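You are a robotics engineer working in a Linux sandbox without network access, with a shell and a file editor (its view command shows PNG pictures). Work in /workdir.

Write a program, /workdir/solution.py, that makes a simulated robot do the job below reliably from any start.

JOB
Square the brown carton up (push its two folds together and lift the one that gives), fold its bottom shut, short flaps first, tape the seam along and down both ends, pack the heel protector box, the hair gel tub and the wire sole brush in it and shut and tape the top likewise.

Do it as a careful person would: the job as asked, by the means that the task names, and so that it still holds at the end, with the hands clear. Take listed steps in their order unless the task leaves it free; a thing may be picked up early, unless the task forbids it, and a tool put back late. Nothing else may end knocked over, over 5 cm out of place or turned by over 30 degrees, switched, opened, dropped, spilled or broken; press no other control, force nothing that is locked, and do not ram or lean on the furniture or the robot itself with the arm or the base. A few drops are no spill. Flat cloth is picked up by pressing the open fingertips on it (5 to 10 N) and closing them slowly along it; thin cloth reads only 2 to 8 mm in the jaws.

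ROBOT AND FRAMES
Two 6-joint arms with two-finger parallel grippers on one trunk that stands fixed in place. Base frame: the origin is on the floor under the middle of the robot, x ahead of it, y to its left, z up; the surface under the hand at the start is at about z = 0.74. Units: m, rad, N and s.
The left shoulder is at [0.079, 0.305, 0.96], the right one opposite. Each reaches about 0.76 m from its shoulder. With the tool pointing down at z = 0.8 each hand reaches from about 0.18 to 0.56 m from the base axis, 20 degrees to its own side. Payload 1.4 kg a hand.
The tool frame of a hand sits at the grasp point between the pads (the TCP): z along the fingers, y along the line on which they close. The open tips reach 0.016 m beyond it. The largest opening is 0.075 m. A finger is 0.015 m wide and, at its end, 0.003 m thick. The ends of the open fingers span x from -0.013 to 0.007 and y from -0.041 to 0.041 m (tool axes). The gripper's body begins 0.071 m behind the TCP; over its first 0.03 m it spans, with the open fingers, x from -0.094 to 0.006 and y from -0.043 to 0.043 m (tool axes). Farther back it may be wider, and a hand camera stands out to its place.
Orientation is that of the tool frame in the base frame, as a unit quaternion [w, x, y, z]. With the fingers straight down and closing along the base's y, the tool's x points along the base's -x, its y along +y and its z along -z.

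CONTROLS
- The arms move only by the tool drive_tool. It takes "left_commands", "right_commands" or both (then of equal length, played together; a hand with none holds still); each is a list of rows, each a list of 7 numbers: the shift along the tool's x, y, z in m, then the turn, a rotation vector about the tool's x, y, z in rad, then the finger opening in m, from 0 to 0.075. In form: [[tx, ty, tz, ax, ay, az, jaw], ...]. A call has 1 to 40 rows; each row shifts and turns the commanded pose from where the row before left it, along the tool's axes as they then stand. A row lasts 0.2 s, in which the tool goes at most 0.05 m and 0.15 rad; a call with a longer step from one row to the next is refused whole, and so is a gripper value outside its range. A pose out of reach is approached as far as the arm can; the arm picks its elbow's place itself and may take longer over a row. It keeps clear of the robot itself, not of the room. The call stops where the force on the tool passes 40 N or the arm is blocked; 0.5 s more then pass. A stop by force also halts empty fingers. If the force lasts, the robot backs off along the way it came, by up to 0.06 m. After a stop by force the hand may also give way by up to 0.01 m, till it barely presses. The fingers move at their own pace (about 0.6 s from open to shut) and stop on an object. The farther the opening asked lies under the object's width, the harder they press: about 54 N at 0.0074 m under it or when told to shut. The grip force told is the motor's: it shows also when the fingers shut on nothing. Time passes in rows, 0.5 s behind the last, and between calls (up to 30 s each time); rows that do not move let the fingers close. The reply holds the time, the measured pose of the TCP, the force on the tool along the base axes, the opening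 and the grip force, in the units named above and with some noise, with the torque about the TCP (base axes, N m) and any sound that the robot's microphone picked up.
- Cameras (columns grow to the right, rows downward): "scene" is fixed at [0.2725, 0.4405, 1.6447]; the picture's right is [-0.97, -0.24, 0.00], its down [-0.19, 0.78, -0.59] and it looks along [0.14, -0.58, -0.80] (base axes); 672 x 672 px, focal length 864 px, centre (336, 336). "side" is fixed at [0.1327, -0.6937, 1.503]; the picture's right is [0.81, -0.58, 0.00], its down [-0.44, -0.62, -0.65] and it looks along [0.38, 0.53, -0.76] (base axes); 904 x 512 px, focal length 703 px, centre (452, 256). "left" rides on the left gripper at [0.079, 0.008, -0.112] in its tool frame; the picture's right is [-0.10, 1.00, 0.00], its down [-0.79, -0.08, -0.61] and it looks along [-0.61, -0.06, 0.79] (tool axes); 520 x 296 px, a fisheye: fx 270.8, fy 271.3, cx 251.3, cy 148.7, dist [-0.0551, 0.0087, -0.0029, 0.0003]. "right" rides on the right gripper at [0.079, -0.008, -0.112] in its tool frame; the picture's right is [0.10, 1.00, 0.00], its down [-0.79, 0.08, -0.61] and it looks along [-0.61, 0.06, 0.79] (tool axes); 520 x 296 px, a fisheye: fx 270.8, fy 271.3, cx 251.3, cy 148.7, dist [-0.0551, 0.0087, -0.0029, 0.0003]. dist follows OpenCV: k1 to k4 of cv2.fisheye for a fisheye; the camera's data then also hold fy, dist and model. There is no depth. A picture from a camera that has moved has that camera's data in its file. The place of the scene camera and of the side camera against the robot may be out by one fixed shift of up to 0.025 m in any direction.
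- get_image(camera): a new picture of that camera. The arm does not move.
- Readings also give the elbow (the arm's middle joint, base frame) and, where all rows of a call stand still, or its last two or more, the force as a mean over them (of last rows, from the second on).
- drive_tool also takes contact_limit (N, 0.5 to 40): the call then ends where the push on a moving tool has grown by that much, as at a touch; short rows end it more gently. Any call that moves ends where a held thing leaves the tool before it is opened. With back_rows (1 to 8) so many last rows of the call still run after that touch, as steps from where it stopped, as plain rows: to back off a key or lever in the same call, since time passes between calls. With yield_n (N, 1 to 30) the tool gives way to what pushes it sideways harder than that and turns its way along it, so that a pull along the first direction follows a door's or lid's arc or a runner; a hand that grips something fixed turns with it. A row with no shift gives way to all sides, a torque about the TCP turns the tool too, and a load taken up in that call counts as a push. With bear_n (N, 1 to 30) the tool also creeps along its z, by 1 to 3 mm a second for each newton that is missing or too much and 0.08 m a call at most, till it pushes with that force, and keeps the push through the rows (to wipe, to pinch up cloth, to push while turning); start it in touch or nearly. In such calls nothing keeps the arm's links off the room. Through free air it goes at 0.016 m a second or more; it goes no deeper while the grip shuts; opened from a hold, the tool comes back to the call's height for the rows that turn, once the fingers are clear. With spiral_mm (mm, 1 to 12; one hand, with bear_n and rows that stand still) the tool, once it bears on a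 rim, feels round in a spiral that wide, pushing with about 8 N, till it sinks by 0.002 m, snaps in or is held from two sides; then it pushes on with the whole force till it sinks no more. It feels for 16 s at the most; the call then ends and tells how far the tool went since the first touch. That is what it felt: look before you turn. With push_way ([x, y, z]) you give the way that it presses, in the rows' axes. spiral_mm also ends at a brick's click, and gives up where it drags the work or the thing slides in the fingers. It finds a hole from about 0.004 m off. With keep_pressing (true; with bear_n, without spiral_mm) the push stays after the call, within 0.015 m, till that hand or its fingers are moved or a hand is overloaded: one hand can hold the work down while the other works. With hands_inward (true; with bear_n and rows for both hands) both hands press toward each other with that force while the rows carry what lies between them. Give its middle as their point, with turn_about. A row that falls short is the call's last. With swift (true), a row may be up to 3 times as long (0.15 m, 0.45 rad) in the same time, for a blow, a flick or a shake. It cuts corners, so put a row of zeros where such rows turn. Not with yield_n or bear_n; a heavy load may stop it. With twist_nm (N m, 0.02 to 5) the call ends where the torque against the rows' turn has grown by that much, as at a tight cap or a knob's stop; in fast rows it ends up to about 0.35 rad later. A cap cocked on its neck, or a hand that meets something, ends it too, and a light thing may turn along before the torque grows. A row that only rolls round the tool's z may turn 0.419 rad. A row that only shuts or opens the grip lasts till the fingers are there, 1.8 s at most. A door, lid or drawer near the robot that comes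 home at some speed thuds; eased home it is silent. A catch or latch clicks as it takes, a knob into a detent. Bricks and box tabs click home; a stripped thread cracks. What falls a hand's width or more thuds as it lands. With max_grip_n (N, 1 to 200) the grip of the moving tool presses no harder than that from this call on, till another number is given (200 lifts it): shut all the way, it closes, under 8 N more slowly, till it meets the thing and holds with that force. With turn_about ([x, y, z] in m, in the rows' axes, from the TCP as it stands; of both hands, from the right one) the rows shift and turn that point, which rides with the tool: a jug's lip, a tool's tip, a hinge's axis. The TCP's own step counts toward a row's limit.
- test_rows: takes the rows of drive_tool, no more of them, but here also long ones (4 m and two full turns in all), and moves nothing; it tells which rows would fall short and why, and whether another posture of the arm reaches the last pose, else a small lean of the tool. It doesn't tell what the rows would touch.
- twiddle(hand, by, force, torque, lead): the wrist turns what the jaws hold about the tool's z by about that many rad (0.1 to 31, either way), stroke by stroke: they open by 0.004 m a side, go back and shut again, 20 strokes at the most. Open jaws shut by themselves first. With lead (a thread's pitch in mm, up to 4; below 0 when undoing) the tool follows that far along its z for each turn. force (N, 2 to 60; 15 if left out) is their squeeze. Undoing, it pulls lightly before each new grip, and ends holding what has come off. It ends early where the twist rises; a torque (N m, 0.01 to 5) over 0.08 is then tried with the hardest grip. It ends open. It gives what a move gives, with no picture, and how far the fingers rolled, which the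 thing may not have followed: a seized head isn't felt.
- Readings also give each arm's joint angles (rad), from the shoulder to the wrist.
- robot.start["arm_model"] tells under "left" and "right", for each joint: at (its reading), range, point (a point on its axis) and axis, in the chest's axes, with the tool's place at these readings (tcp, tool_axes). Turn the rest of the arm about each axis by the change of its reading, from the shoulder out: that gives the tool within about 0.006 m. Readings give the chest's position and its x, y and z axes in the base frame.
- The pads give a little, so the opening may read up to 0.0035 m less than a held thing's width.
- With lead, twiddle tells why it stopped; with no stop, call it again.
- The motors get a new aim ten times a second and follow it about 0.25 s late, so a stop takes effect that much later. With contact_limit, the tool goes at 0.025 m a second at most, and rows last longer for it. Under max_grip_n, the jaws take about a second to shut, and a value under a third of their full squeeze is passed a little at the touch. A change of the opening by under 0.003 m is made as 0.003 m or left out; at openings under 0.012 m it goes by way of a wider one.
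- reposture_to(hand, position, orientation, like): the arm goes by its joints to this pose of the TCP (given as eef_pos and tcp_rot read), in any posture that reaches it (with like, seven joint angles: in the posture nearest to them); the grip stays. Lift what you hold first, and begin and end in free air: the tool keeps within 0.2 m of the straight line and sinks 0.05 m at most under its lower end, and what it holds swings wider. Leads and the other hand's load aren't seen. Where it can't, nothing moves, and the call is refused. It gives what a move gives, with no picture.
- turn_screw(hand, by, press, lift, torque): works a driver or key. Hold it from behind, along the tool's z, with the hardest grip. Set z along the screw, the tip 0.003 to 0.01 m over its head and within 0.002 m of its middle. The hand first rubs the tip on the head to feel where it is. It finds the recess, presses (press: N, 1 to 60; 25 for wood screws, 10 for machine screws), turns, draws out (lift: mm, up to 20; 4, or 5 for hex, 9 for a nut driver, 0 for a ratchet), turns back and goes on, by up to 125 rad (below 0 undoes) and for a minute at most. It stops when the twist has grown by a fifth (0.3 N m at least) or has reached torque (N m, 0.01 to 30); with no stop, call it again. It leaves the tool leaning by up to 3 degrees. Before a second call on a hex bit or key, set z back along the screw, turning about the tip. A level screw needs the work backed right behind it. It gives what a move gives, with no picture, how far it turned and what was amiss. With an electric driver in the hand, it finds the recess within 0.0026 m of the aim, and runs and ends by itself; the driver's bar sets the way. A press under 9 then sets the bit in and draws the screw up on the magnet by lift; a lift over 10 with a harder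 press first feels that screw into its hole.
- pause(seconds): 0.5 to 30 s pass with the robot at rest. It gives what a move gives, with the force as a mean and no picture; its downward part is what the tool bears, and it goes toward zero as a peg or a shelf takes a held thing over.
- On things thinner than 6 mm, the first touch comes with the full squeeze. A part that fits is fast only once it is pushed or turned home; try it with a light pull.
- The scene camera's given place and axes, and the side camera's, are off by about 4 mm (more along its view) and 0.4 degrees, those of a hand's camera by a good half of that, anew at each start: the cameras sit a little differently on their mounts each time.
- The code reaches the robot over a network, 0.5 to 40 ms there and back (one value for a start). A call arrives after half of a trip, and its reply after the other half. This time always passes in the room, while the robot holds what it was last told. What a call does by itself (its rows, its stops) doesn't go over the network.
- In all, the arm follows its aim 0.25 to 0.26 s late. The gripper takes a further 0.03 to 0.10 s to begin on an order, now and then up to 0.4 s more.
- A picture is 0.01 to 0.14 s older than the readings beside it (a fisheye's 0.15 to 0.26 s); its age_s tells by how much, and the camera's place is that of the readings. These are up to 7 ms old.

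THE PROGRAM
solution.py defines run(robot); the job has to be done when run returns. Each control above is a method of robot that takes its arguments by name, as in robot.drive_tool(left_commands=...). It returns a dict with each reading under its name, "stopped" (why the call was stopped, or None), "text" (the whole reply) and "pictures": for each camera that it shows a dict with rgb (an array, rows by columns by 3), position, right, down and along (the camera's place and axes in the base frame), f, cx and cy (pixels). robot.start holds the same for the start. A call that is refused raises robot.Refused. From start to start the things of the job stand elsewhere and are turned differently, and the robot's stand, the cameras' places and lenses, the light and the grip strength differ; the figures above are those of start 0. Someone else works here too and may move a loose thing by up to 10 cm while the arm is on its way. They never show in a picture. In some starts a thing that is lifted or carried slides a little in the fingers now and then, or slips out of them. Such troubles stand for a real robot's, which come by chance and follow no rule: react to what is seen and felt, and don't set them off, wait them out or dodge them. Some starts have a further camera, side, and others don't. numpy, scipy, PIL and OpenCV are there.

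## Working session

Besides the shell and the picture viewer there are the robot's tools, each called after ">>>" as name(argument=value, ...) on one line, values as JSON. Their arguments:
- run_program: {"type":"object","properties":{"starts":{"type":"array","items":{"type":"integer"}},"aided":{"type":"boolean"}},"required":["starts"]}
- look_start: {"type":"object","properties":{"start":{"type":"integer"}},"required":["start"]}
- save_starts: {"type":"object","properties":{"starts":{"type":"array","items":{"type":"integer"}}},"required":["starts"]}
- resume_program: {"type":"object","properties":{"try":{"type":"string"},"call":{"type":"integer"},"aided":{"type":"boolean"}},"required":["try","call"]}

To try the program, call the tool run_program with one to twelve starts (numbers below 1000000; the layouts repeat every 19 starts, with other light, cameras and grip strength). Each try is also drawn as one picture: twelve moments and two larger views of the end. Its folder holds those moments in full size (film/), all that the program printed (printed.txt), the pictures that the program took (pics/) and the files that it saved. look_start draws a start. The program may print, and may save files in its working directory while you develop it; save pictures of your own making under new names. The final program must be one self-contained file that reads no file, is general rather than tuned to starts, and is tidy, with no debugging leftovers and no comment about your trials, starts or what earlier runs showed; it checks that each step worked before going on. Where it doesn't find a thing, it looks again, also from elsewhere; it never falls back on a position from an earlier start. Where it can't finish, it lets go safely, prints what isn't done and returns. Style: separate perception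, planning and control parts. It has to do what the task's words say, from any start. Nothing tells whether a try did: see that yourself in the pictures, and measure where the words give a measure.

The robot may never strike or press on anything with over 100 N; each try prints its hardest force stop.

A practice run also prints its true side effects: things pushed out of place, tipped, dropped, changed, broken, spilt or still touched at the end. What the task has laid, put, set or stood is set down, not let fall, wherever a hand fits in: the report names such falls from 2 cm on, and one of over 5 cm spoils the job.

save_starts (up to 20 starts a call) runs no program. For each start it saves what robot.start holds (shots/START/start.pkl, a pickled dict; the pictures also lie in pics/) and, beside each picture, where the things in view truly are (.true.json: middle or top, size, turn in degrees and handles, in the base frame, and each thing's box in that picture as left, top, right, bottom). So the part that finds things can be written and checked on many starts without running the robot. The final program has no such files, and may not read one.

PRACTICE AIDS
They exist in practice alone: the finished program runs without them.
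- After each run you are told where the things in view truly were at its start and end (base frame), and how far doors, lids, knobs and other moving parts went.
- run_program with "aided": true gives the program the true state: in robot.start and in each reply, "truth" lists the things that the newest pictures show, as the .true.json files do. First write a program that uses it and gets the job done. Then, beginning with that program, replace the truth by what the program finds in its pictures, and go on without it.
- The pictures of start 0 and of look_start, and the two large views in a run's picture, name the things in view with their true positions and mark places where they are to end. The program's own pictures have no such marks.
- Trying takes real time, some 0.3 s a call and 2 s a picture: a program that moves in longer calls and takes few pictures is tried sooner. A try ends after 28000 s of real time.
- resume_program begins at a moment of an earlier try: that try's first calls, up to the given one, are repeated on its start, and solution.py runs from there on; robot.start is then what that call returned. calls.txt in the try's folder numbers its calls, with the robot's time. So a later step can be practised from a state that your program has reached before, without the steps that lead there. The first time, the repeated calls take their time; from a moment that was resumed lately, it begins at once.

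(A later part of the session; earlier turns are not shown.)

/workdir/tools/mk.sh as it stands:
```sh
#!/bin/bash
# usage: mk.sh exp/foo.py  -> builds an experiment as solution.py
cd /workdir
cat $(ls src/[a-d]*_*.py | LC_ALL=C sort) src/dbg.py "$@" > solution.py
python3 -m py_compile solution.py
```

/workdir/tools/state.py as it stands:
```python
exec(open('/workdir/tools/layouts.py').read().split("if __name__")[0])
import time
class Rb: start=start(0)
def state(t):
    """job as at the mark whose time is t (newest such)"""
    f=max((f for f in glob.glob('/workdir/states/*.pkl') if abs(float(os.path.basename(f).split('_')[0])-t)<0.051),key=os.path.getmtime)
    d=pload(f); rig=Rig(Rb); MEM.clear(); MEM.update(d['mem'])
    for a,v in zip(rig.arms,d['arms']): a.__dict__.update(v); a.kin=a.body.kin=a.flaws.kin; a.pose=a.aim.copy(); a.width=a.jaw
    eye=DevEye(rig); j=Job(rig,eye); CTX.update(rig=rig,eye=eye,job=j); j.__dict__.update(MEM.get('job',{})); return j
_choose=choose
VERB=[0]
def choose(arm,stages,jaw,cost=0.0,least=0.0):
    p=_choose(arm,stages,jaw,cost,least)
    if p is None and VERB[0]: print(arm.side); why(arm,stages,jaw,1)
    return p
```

```bash
cd /workdir && wc -l src/* && ls runs | tail -8
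```

```text
   193 src/a_geom.py
    80 src/b0_camera.py
   254 src/b1_things.py
   131 src/b2_sight.py
   229 src/b3_belief.py
   244 src/b4_eye.py
   157 src/b8_space.py
   591 src/b9_plans.py
   235 src/c_control.py
   214 src/d0_hands.py
   486 src/d1_steps.py
   246 src/dbg.py
     8 src/e0_run.txt
  3068 total
100_start25
100_start27
100_start28
100_start29
100_start30
101_start32
102_start32
103_start32
```

```bash
cd /workdir && tools/mk.sh exp/all.py && cat exp/all.py && timeout 500 python3 tools/dry.py 0 26 33 2>&1 | tail -30
```

```text
def run(robot):
    CTX.update(most=4,upto=99)
    j=get_job(robot)
    try: builtins.print('LEFT',j.do()[:1])
    except SystemExit: builtins.print('stopped at task',SKIP())
0 (0 0 0) (0 0 0) [] 366 calls 621 s; cpu 28 {'d': np.float64(0.012), 'at': ['tape', 'approach', 'travel']}
26 (5 3 -1) (-3 2 2) [relay heel][relay wire][] 388 calls 645 s; cpu 27 
33 (0 -4 3) (-4 -2 2) [relay heel][relay wire][] 388 calls 657 s; cpu 27 
```

>>> run_program(starts=[33,34,35,36], aided=true)

```text
start 33: the program ran to its end; ended at 1024 s after 886 calls; force stops 0; side effects: none; picture: runs/104_start33/film.png
truly, at the start (base frame, m): brown carton middle [0.374, -0.094, 0.742], turned -74.0 degrees; heel protector box middle [0.385, 0.137, 0.764], turned 23.0 degrees; brown carton inside top [0.334, -0.106, 0.808], turned -74.0 degrees; hair gel tub middle [0.299, 0.186, 0.766], turned 20.0 degrees; wire sole brush middle [0.31, 0.274, 0.761], turned 17.0 degrees; brown carton left bottom flap middle [0.29, -0.082, 0.748], turned to 0.0 degrees (shut 90.0, open 0.0); brown carton front bottom flap middle [0.296, -0.117, 0.742], turned to 0.0 degrees (shut 90.0, open 0.0); goods board middle [0.337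, 0.197, 0.744], turned 20.0 degrees; brown carton left wall middle [0.364, -0.061, 0.748], turned to 2.0 degrees (shut 90.0, open 0.0); brown carton back bottom flap middle [0.333, -0.242, 0.75], turned to 0.0 degrees (shut 90.0, open 0.0); brown carton back wall middle [0.411, -0.219, 0.75], turned to 178.0 degrees (shut 90.0, open 0.0); brown carton left top flap middle [0.439, -0.039, 0.748], turned to 0.0 degrees (shut 90.0, open 0.0); brown carton front top flap middle [0.452, -0.072, 0.742], turned to 0.0 degrees (shut 90.0, open 0.0); brown carton right bottom flap middle [0.346, -0.274, 0.744], turned to -0.0 degrees (shut 90.0, open 0.0); brown carton right wall middle [0.421, -0.253, 0.744], turned to 2.0 degrees (shut 90.0, open 0.0); brown carton back top flap middle [0.489, -0.196, 0.75], turned to 0.0 degrees (shut 90.0, open 0.0)
truly, at the end (base frame, m): brown carton middle [0.523, -0.18, 0.79], turned -56.0 degrees; red tape gun middle [0.384, -0.405, 0.769], turned -21.0 degrees; goods board middle [0.337, 0.2, 0.744], turned 19.0 degrees; brown carton back wall middle [0.413, -0.256, 0.79], turned to 91.1 degrees (shut 90.0, open 0.0); brown carton back top flap middle [0.441, -0.237, 0.838], turned to 90.1 degrees (shut 90.0, open 0.0); brown carton right top flap middle [0.506, -0.275, 0.834], turned to 89.9 degrees (shut 90.0, open 0.0); brown carton right wall middle [0.525, -0.303, 0.79], turned to 88.9 degrees (shut 90.0, open 0.0); brown carton front top flap middle [0.495, -0.198, 0.838], turned to 90.2 degrees (shut 90.0, open 0.0); brown carton left top flap middle [0.43, -0.16, 0.834], turned to 89.9 degrees (shut 90.0, open 0.0)
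truly, parts that move: brown carton left bottom flap turns from 90 (shut) to 0 (open) degrees: 0 at the start, -23 to 157.1 on the way, 89.6 at the end; brown carton front bottom flap turns from 90 (shut) to 0 (open) degrees: 0 at the start, -0.3 to 90.4 on the way, 89.8 at the end; brown carton left wall turns from 90 (shut) to 0 (open) degrees: 2 at the start, 2 to 135 on the way, 88.9 at the end; brown carton back bottom flap turns from 90 (shut) to 0 (open) degrees: 0 at the start, -17.4 to 90.4 on the way, 90 at the end; brown carton back wall turns from 90 (shut) to 0 (open) degrees: 178 at the start, 45 to 178 on the way, 91.1 at the end; brown carton left top flap turns from 90 (shut) to 0 (open) degrees: 0 at the start, -23.3 to 159.5 on the way, 89.9 at the end; brown carton front top flap turns from 90 (shut) to 0 (open) degrees: 0 at the start, -18.3 to 90.2 on the way, 90.2 at the end; brown carton right bottom flap turns from 90 (shut) to 0 (open) degrees: -0 at the start, -3.1 to 100.5 on the way, 89.6 at the end
LEFT []

start 34: the program ran to its end; ended at 1006 s after 883 calls; force stops 0; side effects: none; picture: runs/104_start34/film.png
truly, at the start (base frame, m): brown carton middle [0.442, -0.12, 0.742], turned -86.0 degrees; heel protector box middle [0.568, 0.175, 0.764], turned 72.0 degrees; brown carton inside top [0.4, -0.123, 0.808], turned -86.0 degrees; hair gel tub middle [0.475, 0.141, 0.766], turned 69.0 degrees; wire sole brush middle [0.416, 0.207, 0.761], turned 66.0 degrees; brown carton front bottom flap middle [0.361, -0.125, 0.742], turned to 0.0 degrees (shut 90.0, open 0.0); brown carton left bottom flap middle [0.362, -0.09, 0.748], turned to 0.0 degrees (shut 90.0, open 0.0); brown carton back bottom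 flap middle [0.369, -0.255, 0.75], turned to 0.0 degrees (shut 90.0, open 0.0); brown carton left wall middle [0.44, -0.085, 0.748], turned to 2.0 degrees (shut 90.0, open 0.0); brown carton back wall middle [0.45, -0.25, 0.75], turned to 178.0 degrees (shut 90.0, open 0.0); brown carton right bottom flap middle [0.375, -0.29, 0.744], turned to -0.0 degrees (shut 90.0, open 0.0); brown carton right wall middle [0.452, -0.285, 0.744], turned to 2.0 degrees (shut 90.0, open 0.0); brown carton front top flap middle [0.523, -0.115, 0.742], turned to 0.0 degrees (shut 90.0, open 0.0); brown carton left top flap middle [0.517, -0.08, 0.748], turned to 0.0 degrees (shut 90.0, open 0.0); brown carton back top flap middle [0.531, -0.245, 0.75], turned to 0.0 degrees (shut 90.0, open 0.0); brown carton right top flap middle [0.53, -0.28, 0.744], turned to -0.0 degrees (shut 90.0, open 0.0)
truly, at the end (base frame, m): brown carton middle [0.53, -0.183, 0.79], turned -56.0 degrees; red tape gun middle [0.48, -0.497, 0.769], turned 5.0 degrees; goods board middle [0.492, 0.177, 0.744], turned 69.0 degrees; brown carton back wall middle [0.42, -0.259, 0.79], turned to 90.3 degrees (shut 90.0, open 0.0); brown carton back top flap middle [0.447, -0.24, 0.838], turned to 90.0 degrees (shut 90.0, open 0.0); brown carton right top flap middle [0.513, -0.278, 0.834], turned to 89.7 degrees (shut 90.0, open 0.0); brown carton right wall middle [0.532, -0.305, 0.79], turned to 89.7 degrees (shut 90.0, open 0.0); brown carton front top flap middle [0.502, -0.202, 0.838], turned to 90.1 degrees (shut 90.0, open 0.0); brown carton left top flap middle [0.436, -0.164, 0.834], turned to 89.7 degrees (shut 90.0, open 0.0)
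truly, parts that move: brown carton front bottom flap turns from 90 (shut) to 0 (open) degrees: 0 at the start, -0.2 to 90.4 on the way, 89.8 at the end; brown carton left bottom flap turns from 90 (shut) to 0 (open) degrees: 0 at the start, -23.9 to 158.5 on the way, 89.6 at the end; brown carton back bottom flap turns from 90 (shut) to 0 (open) degrees: 0 at the start, -17.7 to 90.4 on the way, 90 at the end; brown carton left wall turns from 90 (shut) to 0 (open) degrees: 2 at the start, 2 to 135 on the way, 89.7 at the end; brown carton back wall turns from 90 (shut) to 0 (open) degrees: 178 at the start, 45 to 178 on the way, 90.3 at the end; brown carton right bottom flap turns from 90 (shut) to 0 (open) degrees: -0 at the start, -2.5 to 99.2 on the way, 89.6 at the end; brown carton right wall turns from 90 (shut) to 0 (open) degrees: 2 at the start, 2 to 135 on the way, 89.7 at the end; brown carton front top flap turns from 90 (shut) to 0 (open) degrees: 0 at the start, -21 to 90.1 on the way, 90.1 at the end
LEFT []

start 35: the program ran to its end; ended at 1093 s after 936 calls; force stops 0; side effects: none; picture: runs/104_start35/film.png
truly, at the start (base frame, m): brown carton middle [0.494, -0.196, 0.742], turned -78.0 degrees; heel protector box middle [0.425, 0.193, 0.764], turned -80.0 degrees; brown carton inside top [0.452, -0.204, 0.808], turned -78.0 degrees; hair gel tub middle [0.492, 0.267, 0.766], turned -83.0 degrees; wire sole brush middle [0.575, 0.237, 0.761], turned -86.0 degrees; brown carton left bottom flap middle [0.411, -0.177, 0.748], turned to 0.0 degrees (shut 90.0, open 0.0); brown carton front bottom flap middle [0.414, -0.212, 0.742], turned to 0.0 degrees (shut 90.0, open 0.0); brown carton left wall middle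 [0.487, -0.161, 0.748], turned to 2.0 degrees (shut 90.0, open 0.0); brown carton back bottom flap middle [0.44, -0.339, 0.75], turned to 0.0 degrees (shut 90.0, open 0.0); brown carton left top flap middle [0.562, -0.146, 0.748], turned to 0.0 degrees (shut 90.0, open 0.0); brown carton front top flap middle [0.573, -0.179, 0.742], turned to 0.0 degrees (shut 90.0, open 0.0); brown carton back wall middle [0.52, -0.323, 0.75], turned to 178.0 degrees (shut 90.0, open 0.0); brown carton right bottom flap middle [0.451, -0.373, 0.744], turned to -0.0 degrees (shut 90.0, open 0.0); brown carton right wall middle [0.527, -0.357, 0.744], turned to 2.0 degrees (shut 90.0, open 0.0); goods board middle [0.494, 0.227, 0.744], turned -83.0 degrees; brown carton back top flap middle [0.599, -0.306, 0.75], turned to 0.0 degrees (shut 90.0, open 0.0)
truly, at the end (base frame, m): brown carton middle [0.515, -0.164, 0.79], turned -55.0 degrees; goods board middle [0.494, 0.227, 0.744], turned -83.0 degrees; red tape gun middle [0.554, -0.497, 0.769], turned 8.0 degrees; brown carton back wall middle [0.406, -0.241, 0.79], turned to 90.4 degrees (shut 90.0, open 0.0); brown carton back top flap middle [0.433, -0.222, 0.838], turned to 90.0 degrees (shut 90.0, open 0.0); brown carton right top flap middle [0.5, -0.259, 0.834], turned to 89.7 degrees (shut 90.0, open 0.0); brown carton right wall middle [0.519, -0.286, 0.79], turned to 89.6 degrees (shut 90.0, open 0.0); brown carton front top flap middle [0.488, -0.183, 0.838], turned to 90.0 degrees (shut 90.0, open 0.0)
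truly, parts that move: brown carton left bottom flap turns from 90 (shut) to 0 (open) degrees: 0 at the start, -23.2 to 158 on the way, 89.6 at the end; brown carton front bottom flap turns from 90 (shut) to 0 (open) degrees: 0 at the start, 0 to 90.4 on the way, 89.9 at the end; brown carton left wall turns from 90 (shut) to 0 (open) degrees: 2 at the start, 2 to 135 on the way, 89.6 at the end; brown carton back bottom flap turns from 90 (shut) to 0 (open) degrees: 0 at the start, -20.9 to 90.4 on the way, 90 at the end; brown carton left top flap turns from 90 (shut) to 0 (open) degrees: 0 at the start, -23.3 to 157 on the way, 89.7 at the end; brown carton front top flap turns from 90 (shut) to 0 (open) degrees: 0 at the start, -18.6 to 90.2 on the way, 90 at the end; brown carton back wall turns from 90 (shut) to 0 (open) degrees: 178 at the start, 45 to 178 on the way, 90.4 at the end; brown carton right bottom flap turns from 90 (shut) to 0 (open) degrees: -0 at the start, -1.7 to 99.9 on the way, 89.6 at the end
LEFT []

start 36: the program ran to its end; ended at 1158 s after 1017 calls; force stops 0; side effects: none; picture: runs/104_start36/film.png
truly, at the start (base frame, m): heel protector box middle [0.236, 0.214, 0.764], turned -86.0 degrees; brown carton inside top [0.376, -0.123, 0.808], turned -111.0 degrees; hair gel tub middle [0.309, 0.281, 0.766], turned -89.0 degrees; wire sole brush middle [0.389, 0.243, 0.761], turned -92.0 degrees; goods board middle [0.307, 0.241, 0.744], turned -89.0 degrees; brown carton left bottom flap middle [0.356, -0.077, 0.748], turned to 0.0 degrees (shut 90.0, open 0.0); brown carton front bottom flap middle [0.339, -0.108, 0.742], turned to 0.0 degrees (shut 90.0, open 0.0); brown carton back bottom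 flap middle [0.293, -0.23, 0.75], turned to 0.0 degrees (shut 90.0, open 0.0); brown carton left wall middle [0.428, -0.105, 0.748], turned to 2.0 degrees (shut 90.0, open 0.0); brown carton right bottom flap middle [0.284, -0.264, 0.744], turned to -0.0 degrees (shut 90.0, open 0.0); brown carton back wall middle [0.369, -0.259, 0.75], turned to 178.0 degrees (shut 90.0, open 0.0); brown carton right wall middle [0.356, -0.292, 0.744], turned to 2.0 degrees (shut 90.0, open 0.0); brown carton left top flap middle [0.5, -0.133, 0.748], turned to 0.0 degrees (shut 90.0, open 0.0); brown carton front top flap middle [0.491, -0.167, 0.742], turned to 0.0 degrees (shut 90.0, open 0.0); brown carton back top flap middle [0.444, -0.288, 0.75], turned to 0.0 degrees (shut 90.0, open 0.0); brown carton right top flap middle [0.428, -0.32, 0.744], turned to -0.0 degrees (shut 90.0, open 0.0)
truly, at the end (base frame, m): brown carton middle [0.52, -0.17, 0.79], turned -55.0 degrees; red tape gun middle [0.381, -0.527, 0.769], turned -6.0 degrees; goods board middle [0.307, 0.241, 0.744], turned -89.0 degrees; brown carton back wall middle [0.41, -0.246, 0.79], turned to 90.3 degrees (shut 90.0, open 0.0); brown carton back top flap middle [0.437, -0.227, 0.838], turned to 90.1 degrees (shut 90.0, open 0.0); brown carton right top flap middle [0.504, -0.264, 0.834], turned to 89.8 degrees (shut 90.0, open 0.0); brown carton right wall middle [0.523, -0.292, 0.79], turned to 89.7 degrees (shut 90.0, open 0.0); brown carton back bottom flap middle [0.437, -0.227, 0.742], turned to 90.0 degrees (shut 90.0, open 0.0); brown carton front top flap middle [0.493, -0.189, 0.838], turned to 90.1 degrees (shut 90.0, open 0.0); brown carton left top flap middle [0.426, -0.151, 0.834],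 turned to 89.8 degrees (shut 90.0, open 0.0)
truly, parts that move: brown carton left bottom flap turns from 90 (shut) to 0 (open) degrees: 0 at the start, -22.7 to 160 on the way, 89.6 at the end; brown carton front bottom flap turns from 90 (shut) to 0 (open) degrees: 0 at the start, -0.5 to 90.3 on the way, 89.9 at the end; brown carton back bottom flap turns from 90 (shut) to 0 (open) degrees: 0 at the start, -14.2 to 90.4 on the way, 90 at the end; brown carton left wall turns from 90 (shut) to 0 (open) degrees: 2 at the start, 2 to 135 on the way, 89.7 at the end; brown carton right bottom flap turns from 90 (shut) to 0 (open) degrees: -0 at the start, -3.9 to 99.3 on the way, 89.6 at the end; brown carton back wall turns from 90 (shut) to 0 (open) degrees: 178 at the start, 45 to 178 on the way, 90.3 at the end; brown carton right wall turns from 90 (shut) to 0 (open) degrees: 2 at the start, 2 to 135 on the way, 89.7 at the end; brown carton left top flap turns from 90 (shut) to 0 (open) degrees: 0 at the start, -24 to 158.5 on the way, 89.8 at the end
LEFT []
```

```bash
cd /workdir && for s in 33 34 35 36; do echo == $s; grep "did not work\|@t\|EYE" runs/104_start$s/dev.txt | cut -c1-170 | head -70; done | grep -v "^EYE.*ok" | head -150
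```

```text
== 33
  EYE@6 C(11 5 0)1 sk0 (0 0 0 0)[0.76 577]
  EYE@346 gun(3 -2 -2)4[0.52 350]
A step did not work: the fingers missed the heel protector box
   @t561.7 pack>take 
  EYE@634 tub(6 1 1)0[0.49 112]
  EYE@890 C(0 1 -1)1 sk0 (1 -1 -8 2)[0.44 901]
  EYE@901 C(1 1 -1)1 sk0 (4 -1 -13 2)[0.44 1059] gun(2 -3 -2)19[0.53 349]
== 34
  EYE@6 C(-9 9 0)1 sk0 (0 0 0 0)[0.80 396]
  EYE@51 C(0 -1 -1)2 sk0 (1 0 0 0)[0.78 517]
<t82.5 c75> A step did not work: no fold gives
   @t103.6 square_up>squeeze 
  EYE@340 C(0 0 -1)1 sk0 (-8 -2 -3 5)[0.49 1070]
  EYE@352 C(1 0 -1)1 sk0 (-8 -2 -4 5)[0.45 904]
  <snap>  EYE@433 C(0 -1 0)3 sk0 (0 0 0 0)[0.54 666]
A step did not work: the left arm has no free way
   @t465.4 turn_over>tip_over>reach>approach>travel 
  EYE@649 box(4 2 -6)0[0.31 12]
<t676.7 c593>   EYE@686 box(4 2 -6)0[0.05 1]
  EYE@698 box(0 -1 -6)0[0.65 14]
  EYE@699 box(-1 -1 -6)0[0.70 15]
  EYE@717 box(3 3 -6)4[0.04 1]
  EYE@884 gun(1 -2 -2)5[0.59 331]
== 35
  EYE@6 C(-7 4 1)0 sk0 (0 0 0 0)[0.81 392]
  EYE@11 box(16 -13 0)82[0.37 41]
<t275.3 c249>   EYE@285 C(1 -2 2)2 sk0 (0 0 0 0)[0.63 669]
  EYE@310 C(-1 -2 1)1 sk0 (1 0 -8 4)[0.45 903]
  EYE@320 C(-1 -1 1)1 sk0 (1 0 -8 4)[0.42 623] gun(1 -3 -1)9[0.60 286]
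  <snap>  EYE@402 C(-1 -2 3)3 sk0 (0 0 0 0)[0.54 589]
  EYE@603 box(11 6 -3)-4[0.06 25]
  EYE@615 box(10 7 -3)-4[0.06 13]
  EYE@634 box(9 7 -3)-4[0.07 14]
<t635.0 c552>   EYE@644 box(9 8 -3)-4[0.07 14]
  EYE@654 box(8 8 -3)-4[0.10 18]
  EYE@686 box(5 1 -2)4[0.64 5]
  EYE@841 C(-1 -1 0)2 sk1 (0 -3 1 3)[0.46 854]
  EYE@852 gun(0 -2 -2)14[0.58 276]
  EYE@977 gun(0 -2 -2)18[0.59 304]
== 36
  EYE@7 C(11 14 -6)4 sk0 (0 0 0 0)[0.76 352]
  EYE@11 box(5 7 -1)-2[0.78 21]
  EYE@40 C(-1 -4 0)0 sk0 (1 0 0 0)[0.78 807]
<t282.5 c259>   EYE@292 C(0 0 2)2 sk0 (0 0 0 0)[0.61 602]
  EYE@326 C(-1 -2 0)0 sk0 (-7 4 -7 3)[0.49 1132] gun(2 -4 -2)51[0.57 278]
  <snap>  EYE@406 C(-2 -1 2)2 sk1 (0 0 0 0)[0.45 396]
  EYE@448 C(-1 -4 0)1 sk1 (0 0 0 0)[0.59 541]
  EYE@492 C(0 -4 1)1 sk2 (6 4 -2 -2)[0.67 584]
<t775.0 c697>   EYE@785 C(0 1 -1)0 sk0 (-2 0 28 -1)[0.65 484]
  EYE@872 C(0 3 -2)2 sk1 (5 -1 -3 10)[0.39 665]
  EYE@889 C(0 3 -2)3 sk1 (5 -2 -4 2)[0.47 1019] gun(1 -3 -2)-85[0.59 251]
  EYE@1033 gun(1 -1 -2)44[0.59 263]
```

View /workdir/runs/104_start36/film.png

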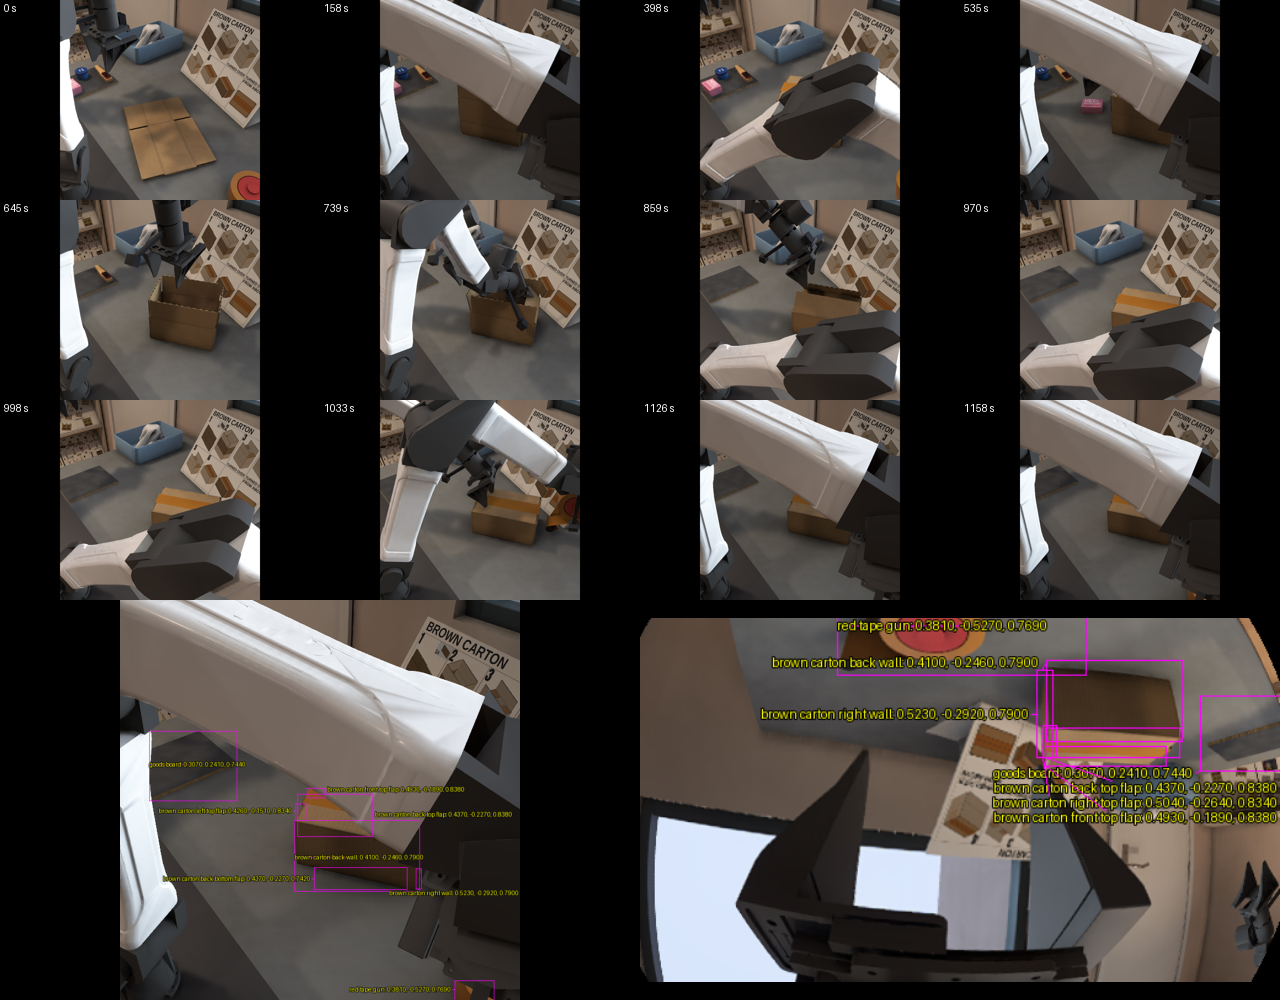

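```bash
cd /workdir && cat src/d1_steps.py | head -260
```

```text
# =============================================================================
# The job, step by step
# =============================================================================

# Where both arms can do the work: x, y and yaw.
TIPPING_PLACE, LYING_PLACE = (0.46, -0.22, -70 * DEG), (0.45, -0.27, -100 * DEG)
GAUGES = (0.005, 0.008, 0.003)  # openings of the hand that lifts the fold, as they are tried
TAPE_TINT = 0.25  # tape is at least so much deeper in colour than the card
GUN_PLACE = pose((0.39, -0.655, Gun.level), rot(Z * 24 * DEG))


def first_plan(plans, excuse):
    """The first of some tuples that ends with a path."""
    plan = next((plan for plan in plans if plan[-1]), None)
    if plan is None:
        raise OutOfReach(excuse)
    return plan


class Job(Hands):
    def __init__(self, rig, eye):
        super().__init__(rig, eye)
        self.surveyed, self.torn, self.squeezes, self.sealed, self.places, self.stowed = False, False, 0, 0, {}, set()

    @property
    def place(self):
        """Where the open end of the carton is worked on."""
        if self.sealed not in self.places:
            blocks = self.eye.blocks(but=[good.name for good in GOODS if self.sealed])
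            self.places[self.sealed] = shutting_place(self.left, self.right, self.sealed, blocks)
            DBG('place', I(self.places[self.sealed] * (1000, 1000, 1 / DEG)))
        return self.places[self.sealed]

    def survey(self):
        """Find all things. Each hand looks at the carton first, which shows how its wrist truly stands."""
        eye = self.eye
        self.park()
        eye.look((), ["carton"])
        for arm, name, beside in ((self.left, TUB.name, LOOKOUTS[1]), (self.right, "gun", LOOKOUTS[2])):
            for target, guess in (("carton", LOOKOUTS[0]), (name, beside)):
                self.view(arm, eye.frame(target)[:3, 3] if eye.knows(target) else vec(*guess, TABLE), eye.NAMES)
        for name in eye.NAMES:
            if name != "board" and not eye.knows(name):
                self.find(name)
        self.surveyed = True

    # ----- squaring the carton up

    def slide(self, place):
        """Drag the flat carton nearer to where it can be squared."""
        rig, blocks = self.rig, self.eye.blocks()
        goal, _ = first_plan(((goal, plan_slide(*rig.arms, self.carton, goal, blocks))
                              for goal in slides_toward(self.carton, place)), "the hands cannot drag the carton on")
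        paths = self.reach("carton", lambda: plan_slide(*rig.arms, self.carton, goal, self.eye.blocks()), SHUT, SHUT)
        DBG('slide to', cs(goal))
        rig.follow(part(paths, 1, 3), speed=0.06)
        self.eye.expect(goal)
        rig.follow(part(paths, 3, 6), speed=0.08)
        rig.creep(part(paths, 6, 7), most=8)
        for arm in rig.arms:
            arm.trim = np.zeros(6)
        rig.follow(part(paths, 7), speed=0.08)
        self.inspect(goal, self.right)
        SHOW('slid')

    def squeeze(self, gauge):
        """Push the two folds together, lift the one that gives, and bend the sleeve over till it stays square."""
        left, right, rig = self.left, self.right, self.rig
        paths = self.reach("carton", lambda: plan_squeeze(left, right, self.carton, self.eye.blocks(), gauge), SHUT, gauge)
        sheet, u = self.carton, self.carton.frame[:3, 0]
        for i in range(1, 11):
            rig.follow(part(paths, i, i + 1), speed=0.06)
        if math.dist(apply(left.pose, TIP), apply(right.pose, TIP)) > math.dist(apply(left.aim, TIP), apply(right.aim, TIP)) + 0.012:
            rig.follow({arm: [arm.pose, path[0]] for arm, path in paths.items()}, speed=0.06)
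            self.squeezes += 1
            raise Trouble("no fold gives")
        self.eye.expect(Carton.lying(*sheet.foot, 5 * DEG))
        for i in range(11, 15):
            rig.follow(part(paths, i, i + 1), speed=0.06)
        rig.move(right, paths[right][15])
        rig.move(left, left.aim, shifted(paths[left][0][0], Z * 0.03 - u * 0.06), speed=0.1)
        for stage in paths[right][16:-2]:
            rig.move(right, stage, speed=0.06)
        rig.grip(right, 0.02)  # the fold may have caught between the fingers
        rig.move(right, *paths[right][-2:], speed=0.08)
        self.inspect(self.carton, right)
        SHOW('squared')

    def square_up(self):
        arms, blocks = self.rig.arms, self.eye.blocks()
        place = squaring_place(*arms, self.carton, blocks)
        if self.carton.flat and (amiss(self.carton.frame, place.frame) > 0.04 or not plan_squeeze(*arms, self.carton, blocks, 0.005)):
            self.slide(place)
        else:
            self.squeeze(GAUGES[self.squeezes % len(GAUGES)])

    # ----- moving the carton

    def carry(self, x, y, yaw):
        """Take the carton by a long flap and stand it at a place or near to that, or else push it to where that can be done."""
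        rig, blocks = self.rig, self.eye.blocks()
        if not self.carton.upright:
            self.eye.expect(self.carton.on_near_wall())
        goals = [self.carton.standing(x + ahead, y + aside, yaw + turn * DEG)
                 for turn in (0, -12, 12, -25) for ahead, aside in ((0, 0), (0.03, 0), (0, -0.03))]
        arm, goal = next(((arm, goal) for goal in goals for arm in rig.arms
                          if plan_carry(arm, self.carton, goal.frame, blocks, self.waiting(arm))), (None, None))
        if arm is None:
            return self.nudge(goals[0] if self.carton.upright else Carton.lying(*LYING_PLACE))
        DBG('carry', arm.side, cs(goal), arm.note)
        self.park(rig.other(arm))
        path = self.reach("carton", lambda: {arm: plan_carry(arm, self.carton, goal.frame, blocks, self.waiting(arm))}, PINCH_JAW)[arm]
        rig.move(arm, *path[1:3], speed=0.06)
        self.pinch(arm)
        rig.move(arm, path[3], speed=0.08, spin=0.4)
        self.eye.expect(goal)
        rig.settle(arm, 1)
        rig.move(arm, *path[4:-2], speed=0.1, spin=0.5)
        rig.settle(arm)
        rig.move(arm, path[-2], speed=0.05)
        rig.grip(arm, 0.03)
        rig.move(arm, path[-1], speed=0.08)
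        self.inspect(goal, arm)
        SHOW('carried')

    def nudge(self, goal):
        """Push the carton nearer to where a goal shows it."""
        rig, blocks = self.rig, self.eye.blocks()
        arm, push, _ = first_plan(((arm, push, plan_nudge(arm, self.carton, *push, blocks, self.waiting(arm)))
                                   for push in pushes_toward(self.carton, goal.frame) for arm in rig.arms), "no hand can push the carton on")
        DBG('nudge', arm.side, push, cs(pushed(self.carton, *push)))
        self.park(rig.other(arm))
        path = self.reach("carton", lambda: {arm: plan_nudge(arm, self.carton, *push, blocks, self.waiting(arm))}, SHUT)[arm]
        rig.move(arm, *path[1:], speed=0.05)
        self.inspect(pushed(self.carton, *push), arm)
        SHOW('nudged')

    def in_place(self, step):
        """Do a step at the open end of the standing carton, or else bring the carton to where that can be done."""
        if not self.carton.upright:
            return self.carry(*self.place)
        self.eye.expect(self.carton.facing(self.place[2]))
        try:
            step()
        except OutOfReach as trouble:
            WHERE(trouble)
            if amiss(self.carton.frame, self.carton.standing(*self.place).frame) < 0.008:
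                raise
            self.let_go()
            if self.carton.flaps[1].max() < 25 * DEG:
                self.carry(*self.place)
            else:
                self.nudge(self.carton.standing(*self.place))

    def tip_over(self):
        """Lay the carton, which stands with its taped end up, on its far side, or else push it to where that can be done."""
        rig, blocks = self.rig, self.eye.blocks()
        goals = [self.carton.moved(Carton.lying(x, y, yaw * DEG).flipped().frame)
                 for yaw in (-100, -90) for x in (0.44, 0.42) for y in (-0.22, -0.26)]
        goal = next((goal for goal in goals if plan_clasp(*rig.arms, self.carton, goal.frame, blocks)), None)
        if goal is None:
            return self.nudge(self.carton.standing(*TIPPING_PLACE))
        DBG('clasp', cs(goal), self.left.note, self.right.note)
        paths = self.reach("carton", lambda: plan_clasp(*rig.arms, self.carton, goal.frame, blocks), OPEN, OPEN)
        rig.follow(part(paths, 1, 3), speed=0.08)
        for i in range(3, 13):
            rig.follow(part(paths, i, i + 1), speed=0.06, spin=0.4)
        self.eye.expect(goal)
        rig.follow(part(paths, 13), speed=0.06)
        self.inspect(goal, self.right)
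        SHOW('tipped')

    def turn_over(self):
        taped_end_first = self.carton if 1 in self.carton.taped else self.carton.flipped()
        if taped_end_first.frame[2, 2] > 0.7:
            self.eye.expect(taped_end_first.facing(TIPPING_PLACE[2]))
            return self.tip_over()
        self.eye.expect(taped_end_first.flipped())
        if not self.carton.upright:
            self.carry(*self.place)

    # ----- the flaps

    def work_in(self, arm, path, steady):
        """Fold a short flap along a path while the other hand keeps to its stage.

        Where the flap's corner jams on a long flap the hand eases off, and the sleeve then slips square.
        """
        rig = self.rig
        for before, stage in zip(path, path[1:]):
            way = unit(stage[0][:3, 3] - before[0][:3, 3])
            for _ in range(5):
                stopped = rig.creep({arm: [stage], rig.other(arm): [steady]}, most=13, tries=3, near=0.009)
                if not stopped and arm.lag @ way < 0.013:
                    break
                SHOW('jam')
                arm.trim = np.zeros(6)
                rig.move(arm, shifted(arm.aim, -arm.lag - unit(arm.lag + 1e-6 * Z) * 0.006), speed=0.08)
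            else:
                raise Trouble("a short flap jams")

    def brace(self):
        """Bring the sleeve to its place with both hands and leave it square in the right one. Returns the rest of that hand's path."""
        left, right, rig, goal = self.left, self.right, self.rig, self.carton.standing(*self.place)
        paths = self.reach("carton", lambda: plan_brace(left, right, self.carton, goal.frame, self.eye.blocks()), PINCH_JAW, 0.03)
        rig.follow(part(paths, 1, 3), speed=0.06)
        self.pinch(left, right)
        SHOW('both')
        rig.follow(part(paths, 3, 4), speed=0.06, spin=0.4)
        rig.creep(part(paths, 4, 5), most=5, near=0.003, tries=2)
        SHOW('sheared')
        rig.creep(part(paths, 5, 6), most=5, near=0.003, tries=2)
        SHOW('square')
        rig.follow(part(paths, 6, 9), speed=0.06, spin=0.4)
        SHOW('turned')
        rig.grip(left, PINCH_JAW)
        left.trim = np.zeros(6)
        rig.move(left, paths[left][9], speed=0.1)
        self.glance(goal.sheared(goal.frame, 3 * DEG).folded({RIGHT: BRACING}))
        SHOW('braced')
        return paths[right][8:]

    def crease_left_flap(self):
        """Bend the left flap so far over that it stays down, while the right hand keeps the sleeve square."""
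        left, right, rig = self.left, self.right, self.rig
        brace = self.brace()
        crease = plan_crease(left, self.carton, LEFT, self.eye.blocks(), *(right.claim([stage], 0.004) for stage in brace[:2]))
        self.approach({left: crease}, CREASE_JAW)
        rig.move(left, crease[1], speed=0.1)
        self.work_in(left, crease[1:8], brace[0])
        right.trim = np.zeros(6)
        rig.move(right, brace[1], speed=0.08, spin=0.5)
        rig.creep({left: crease[8:10]}, most=12, near=0.008)
        rig.grip(left, 0.023)
        SHOW('pinched %.4f' % left.width)
        rig.grip(left, 0.052)
        left.trim = np.zeros(6)
        rig.move(left, crease[10], speed=0.15)
        rig.move(right, brace[2], speed=0.08, spin=0.5)
        rig.grip(right, 0.03)
        rig.move(right, brace[3], speed=0.08)
        self.inspect(self.carton.folded({LEFT: 85 * DEG, RIGHT: 15 * DEG}), left)
        SHOW('creased')

    def take_long_flap(self, side):
        left, rig = self.left, self.rig
        self.park(self.right)
        roll = self.reach("carton", lambda: {left: plan_roll(left, self.carton, side, self.eye.blocks())}, 0.036)[left]
        rig.move(left, roll[1], speed=0.08)
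        self.pinch(left)
        rig.move(left, roll[2], spin=0.5)
        return roll

    def roll_long_flap(self, side, roll):
        left, rig = self.left, self.rig
        left.trim = np.zeros(6)
        self.eye.expect(self.carton.folded({side: SPRUNG}))
        rig.move(left, *roll[3:8], roll[7], roll[7], *roll[8:10], speed=0.1, spin=0.5)
```

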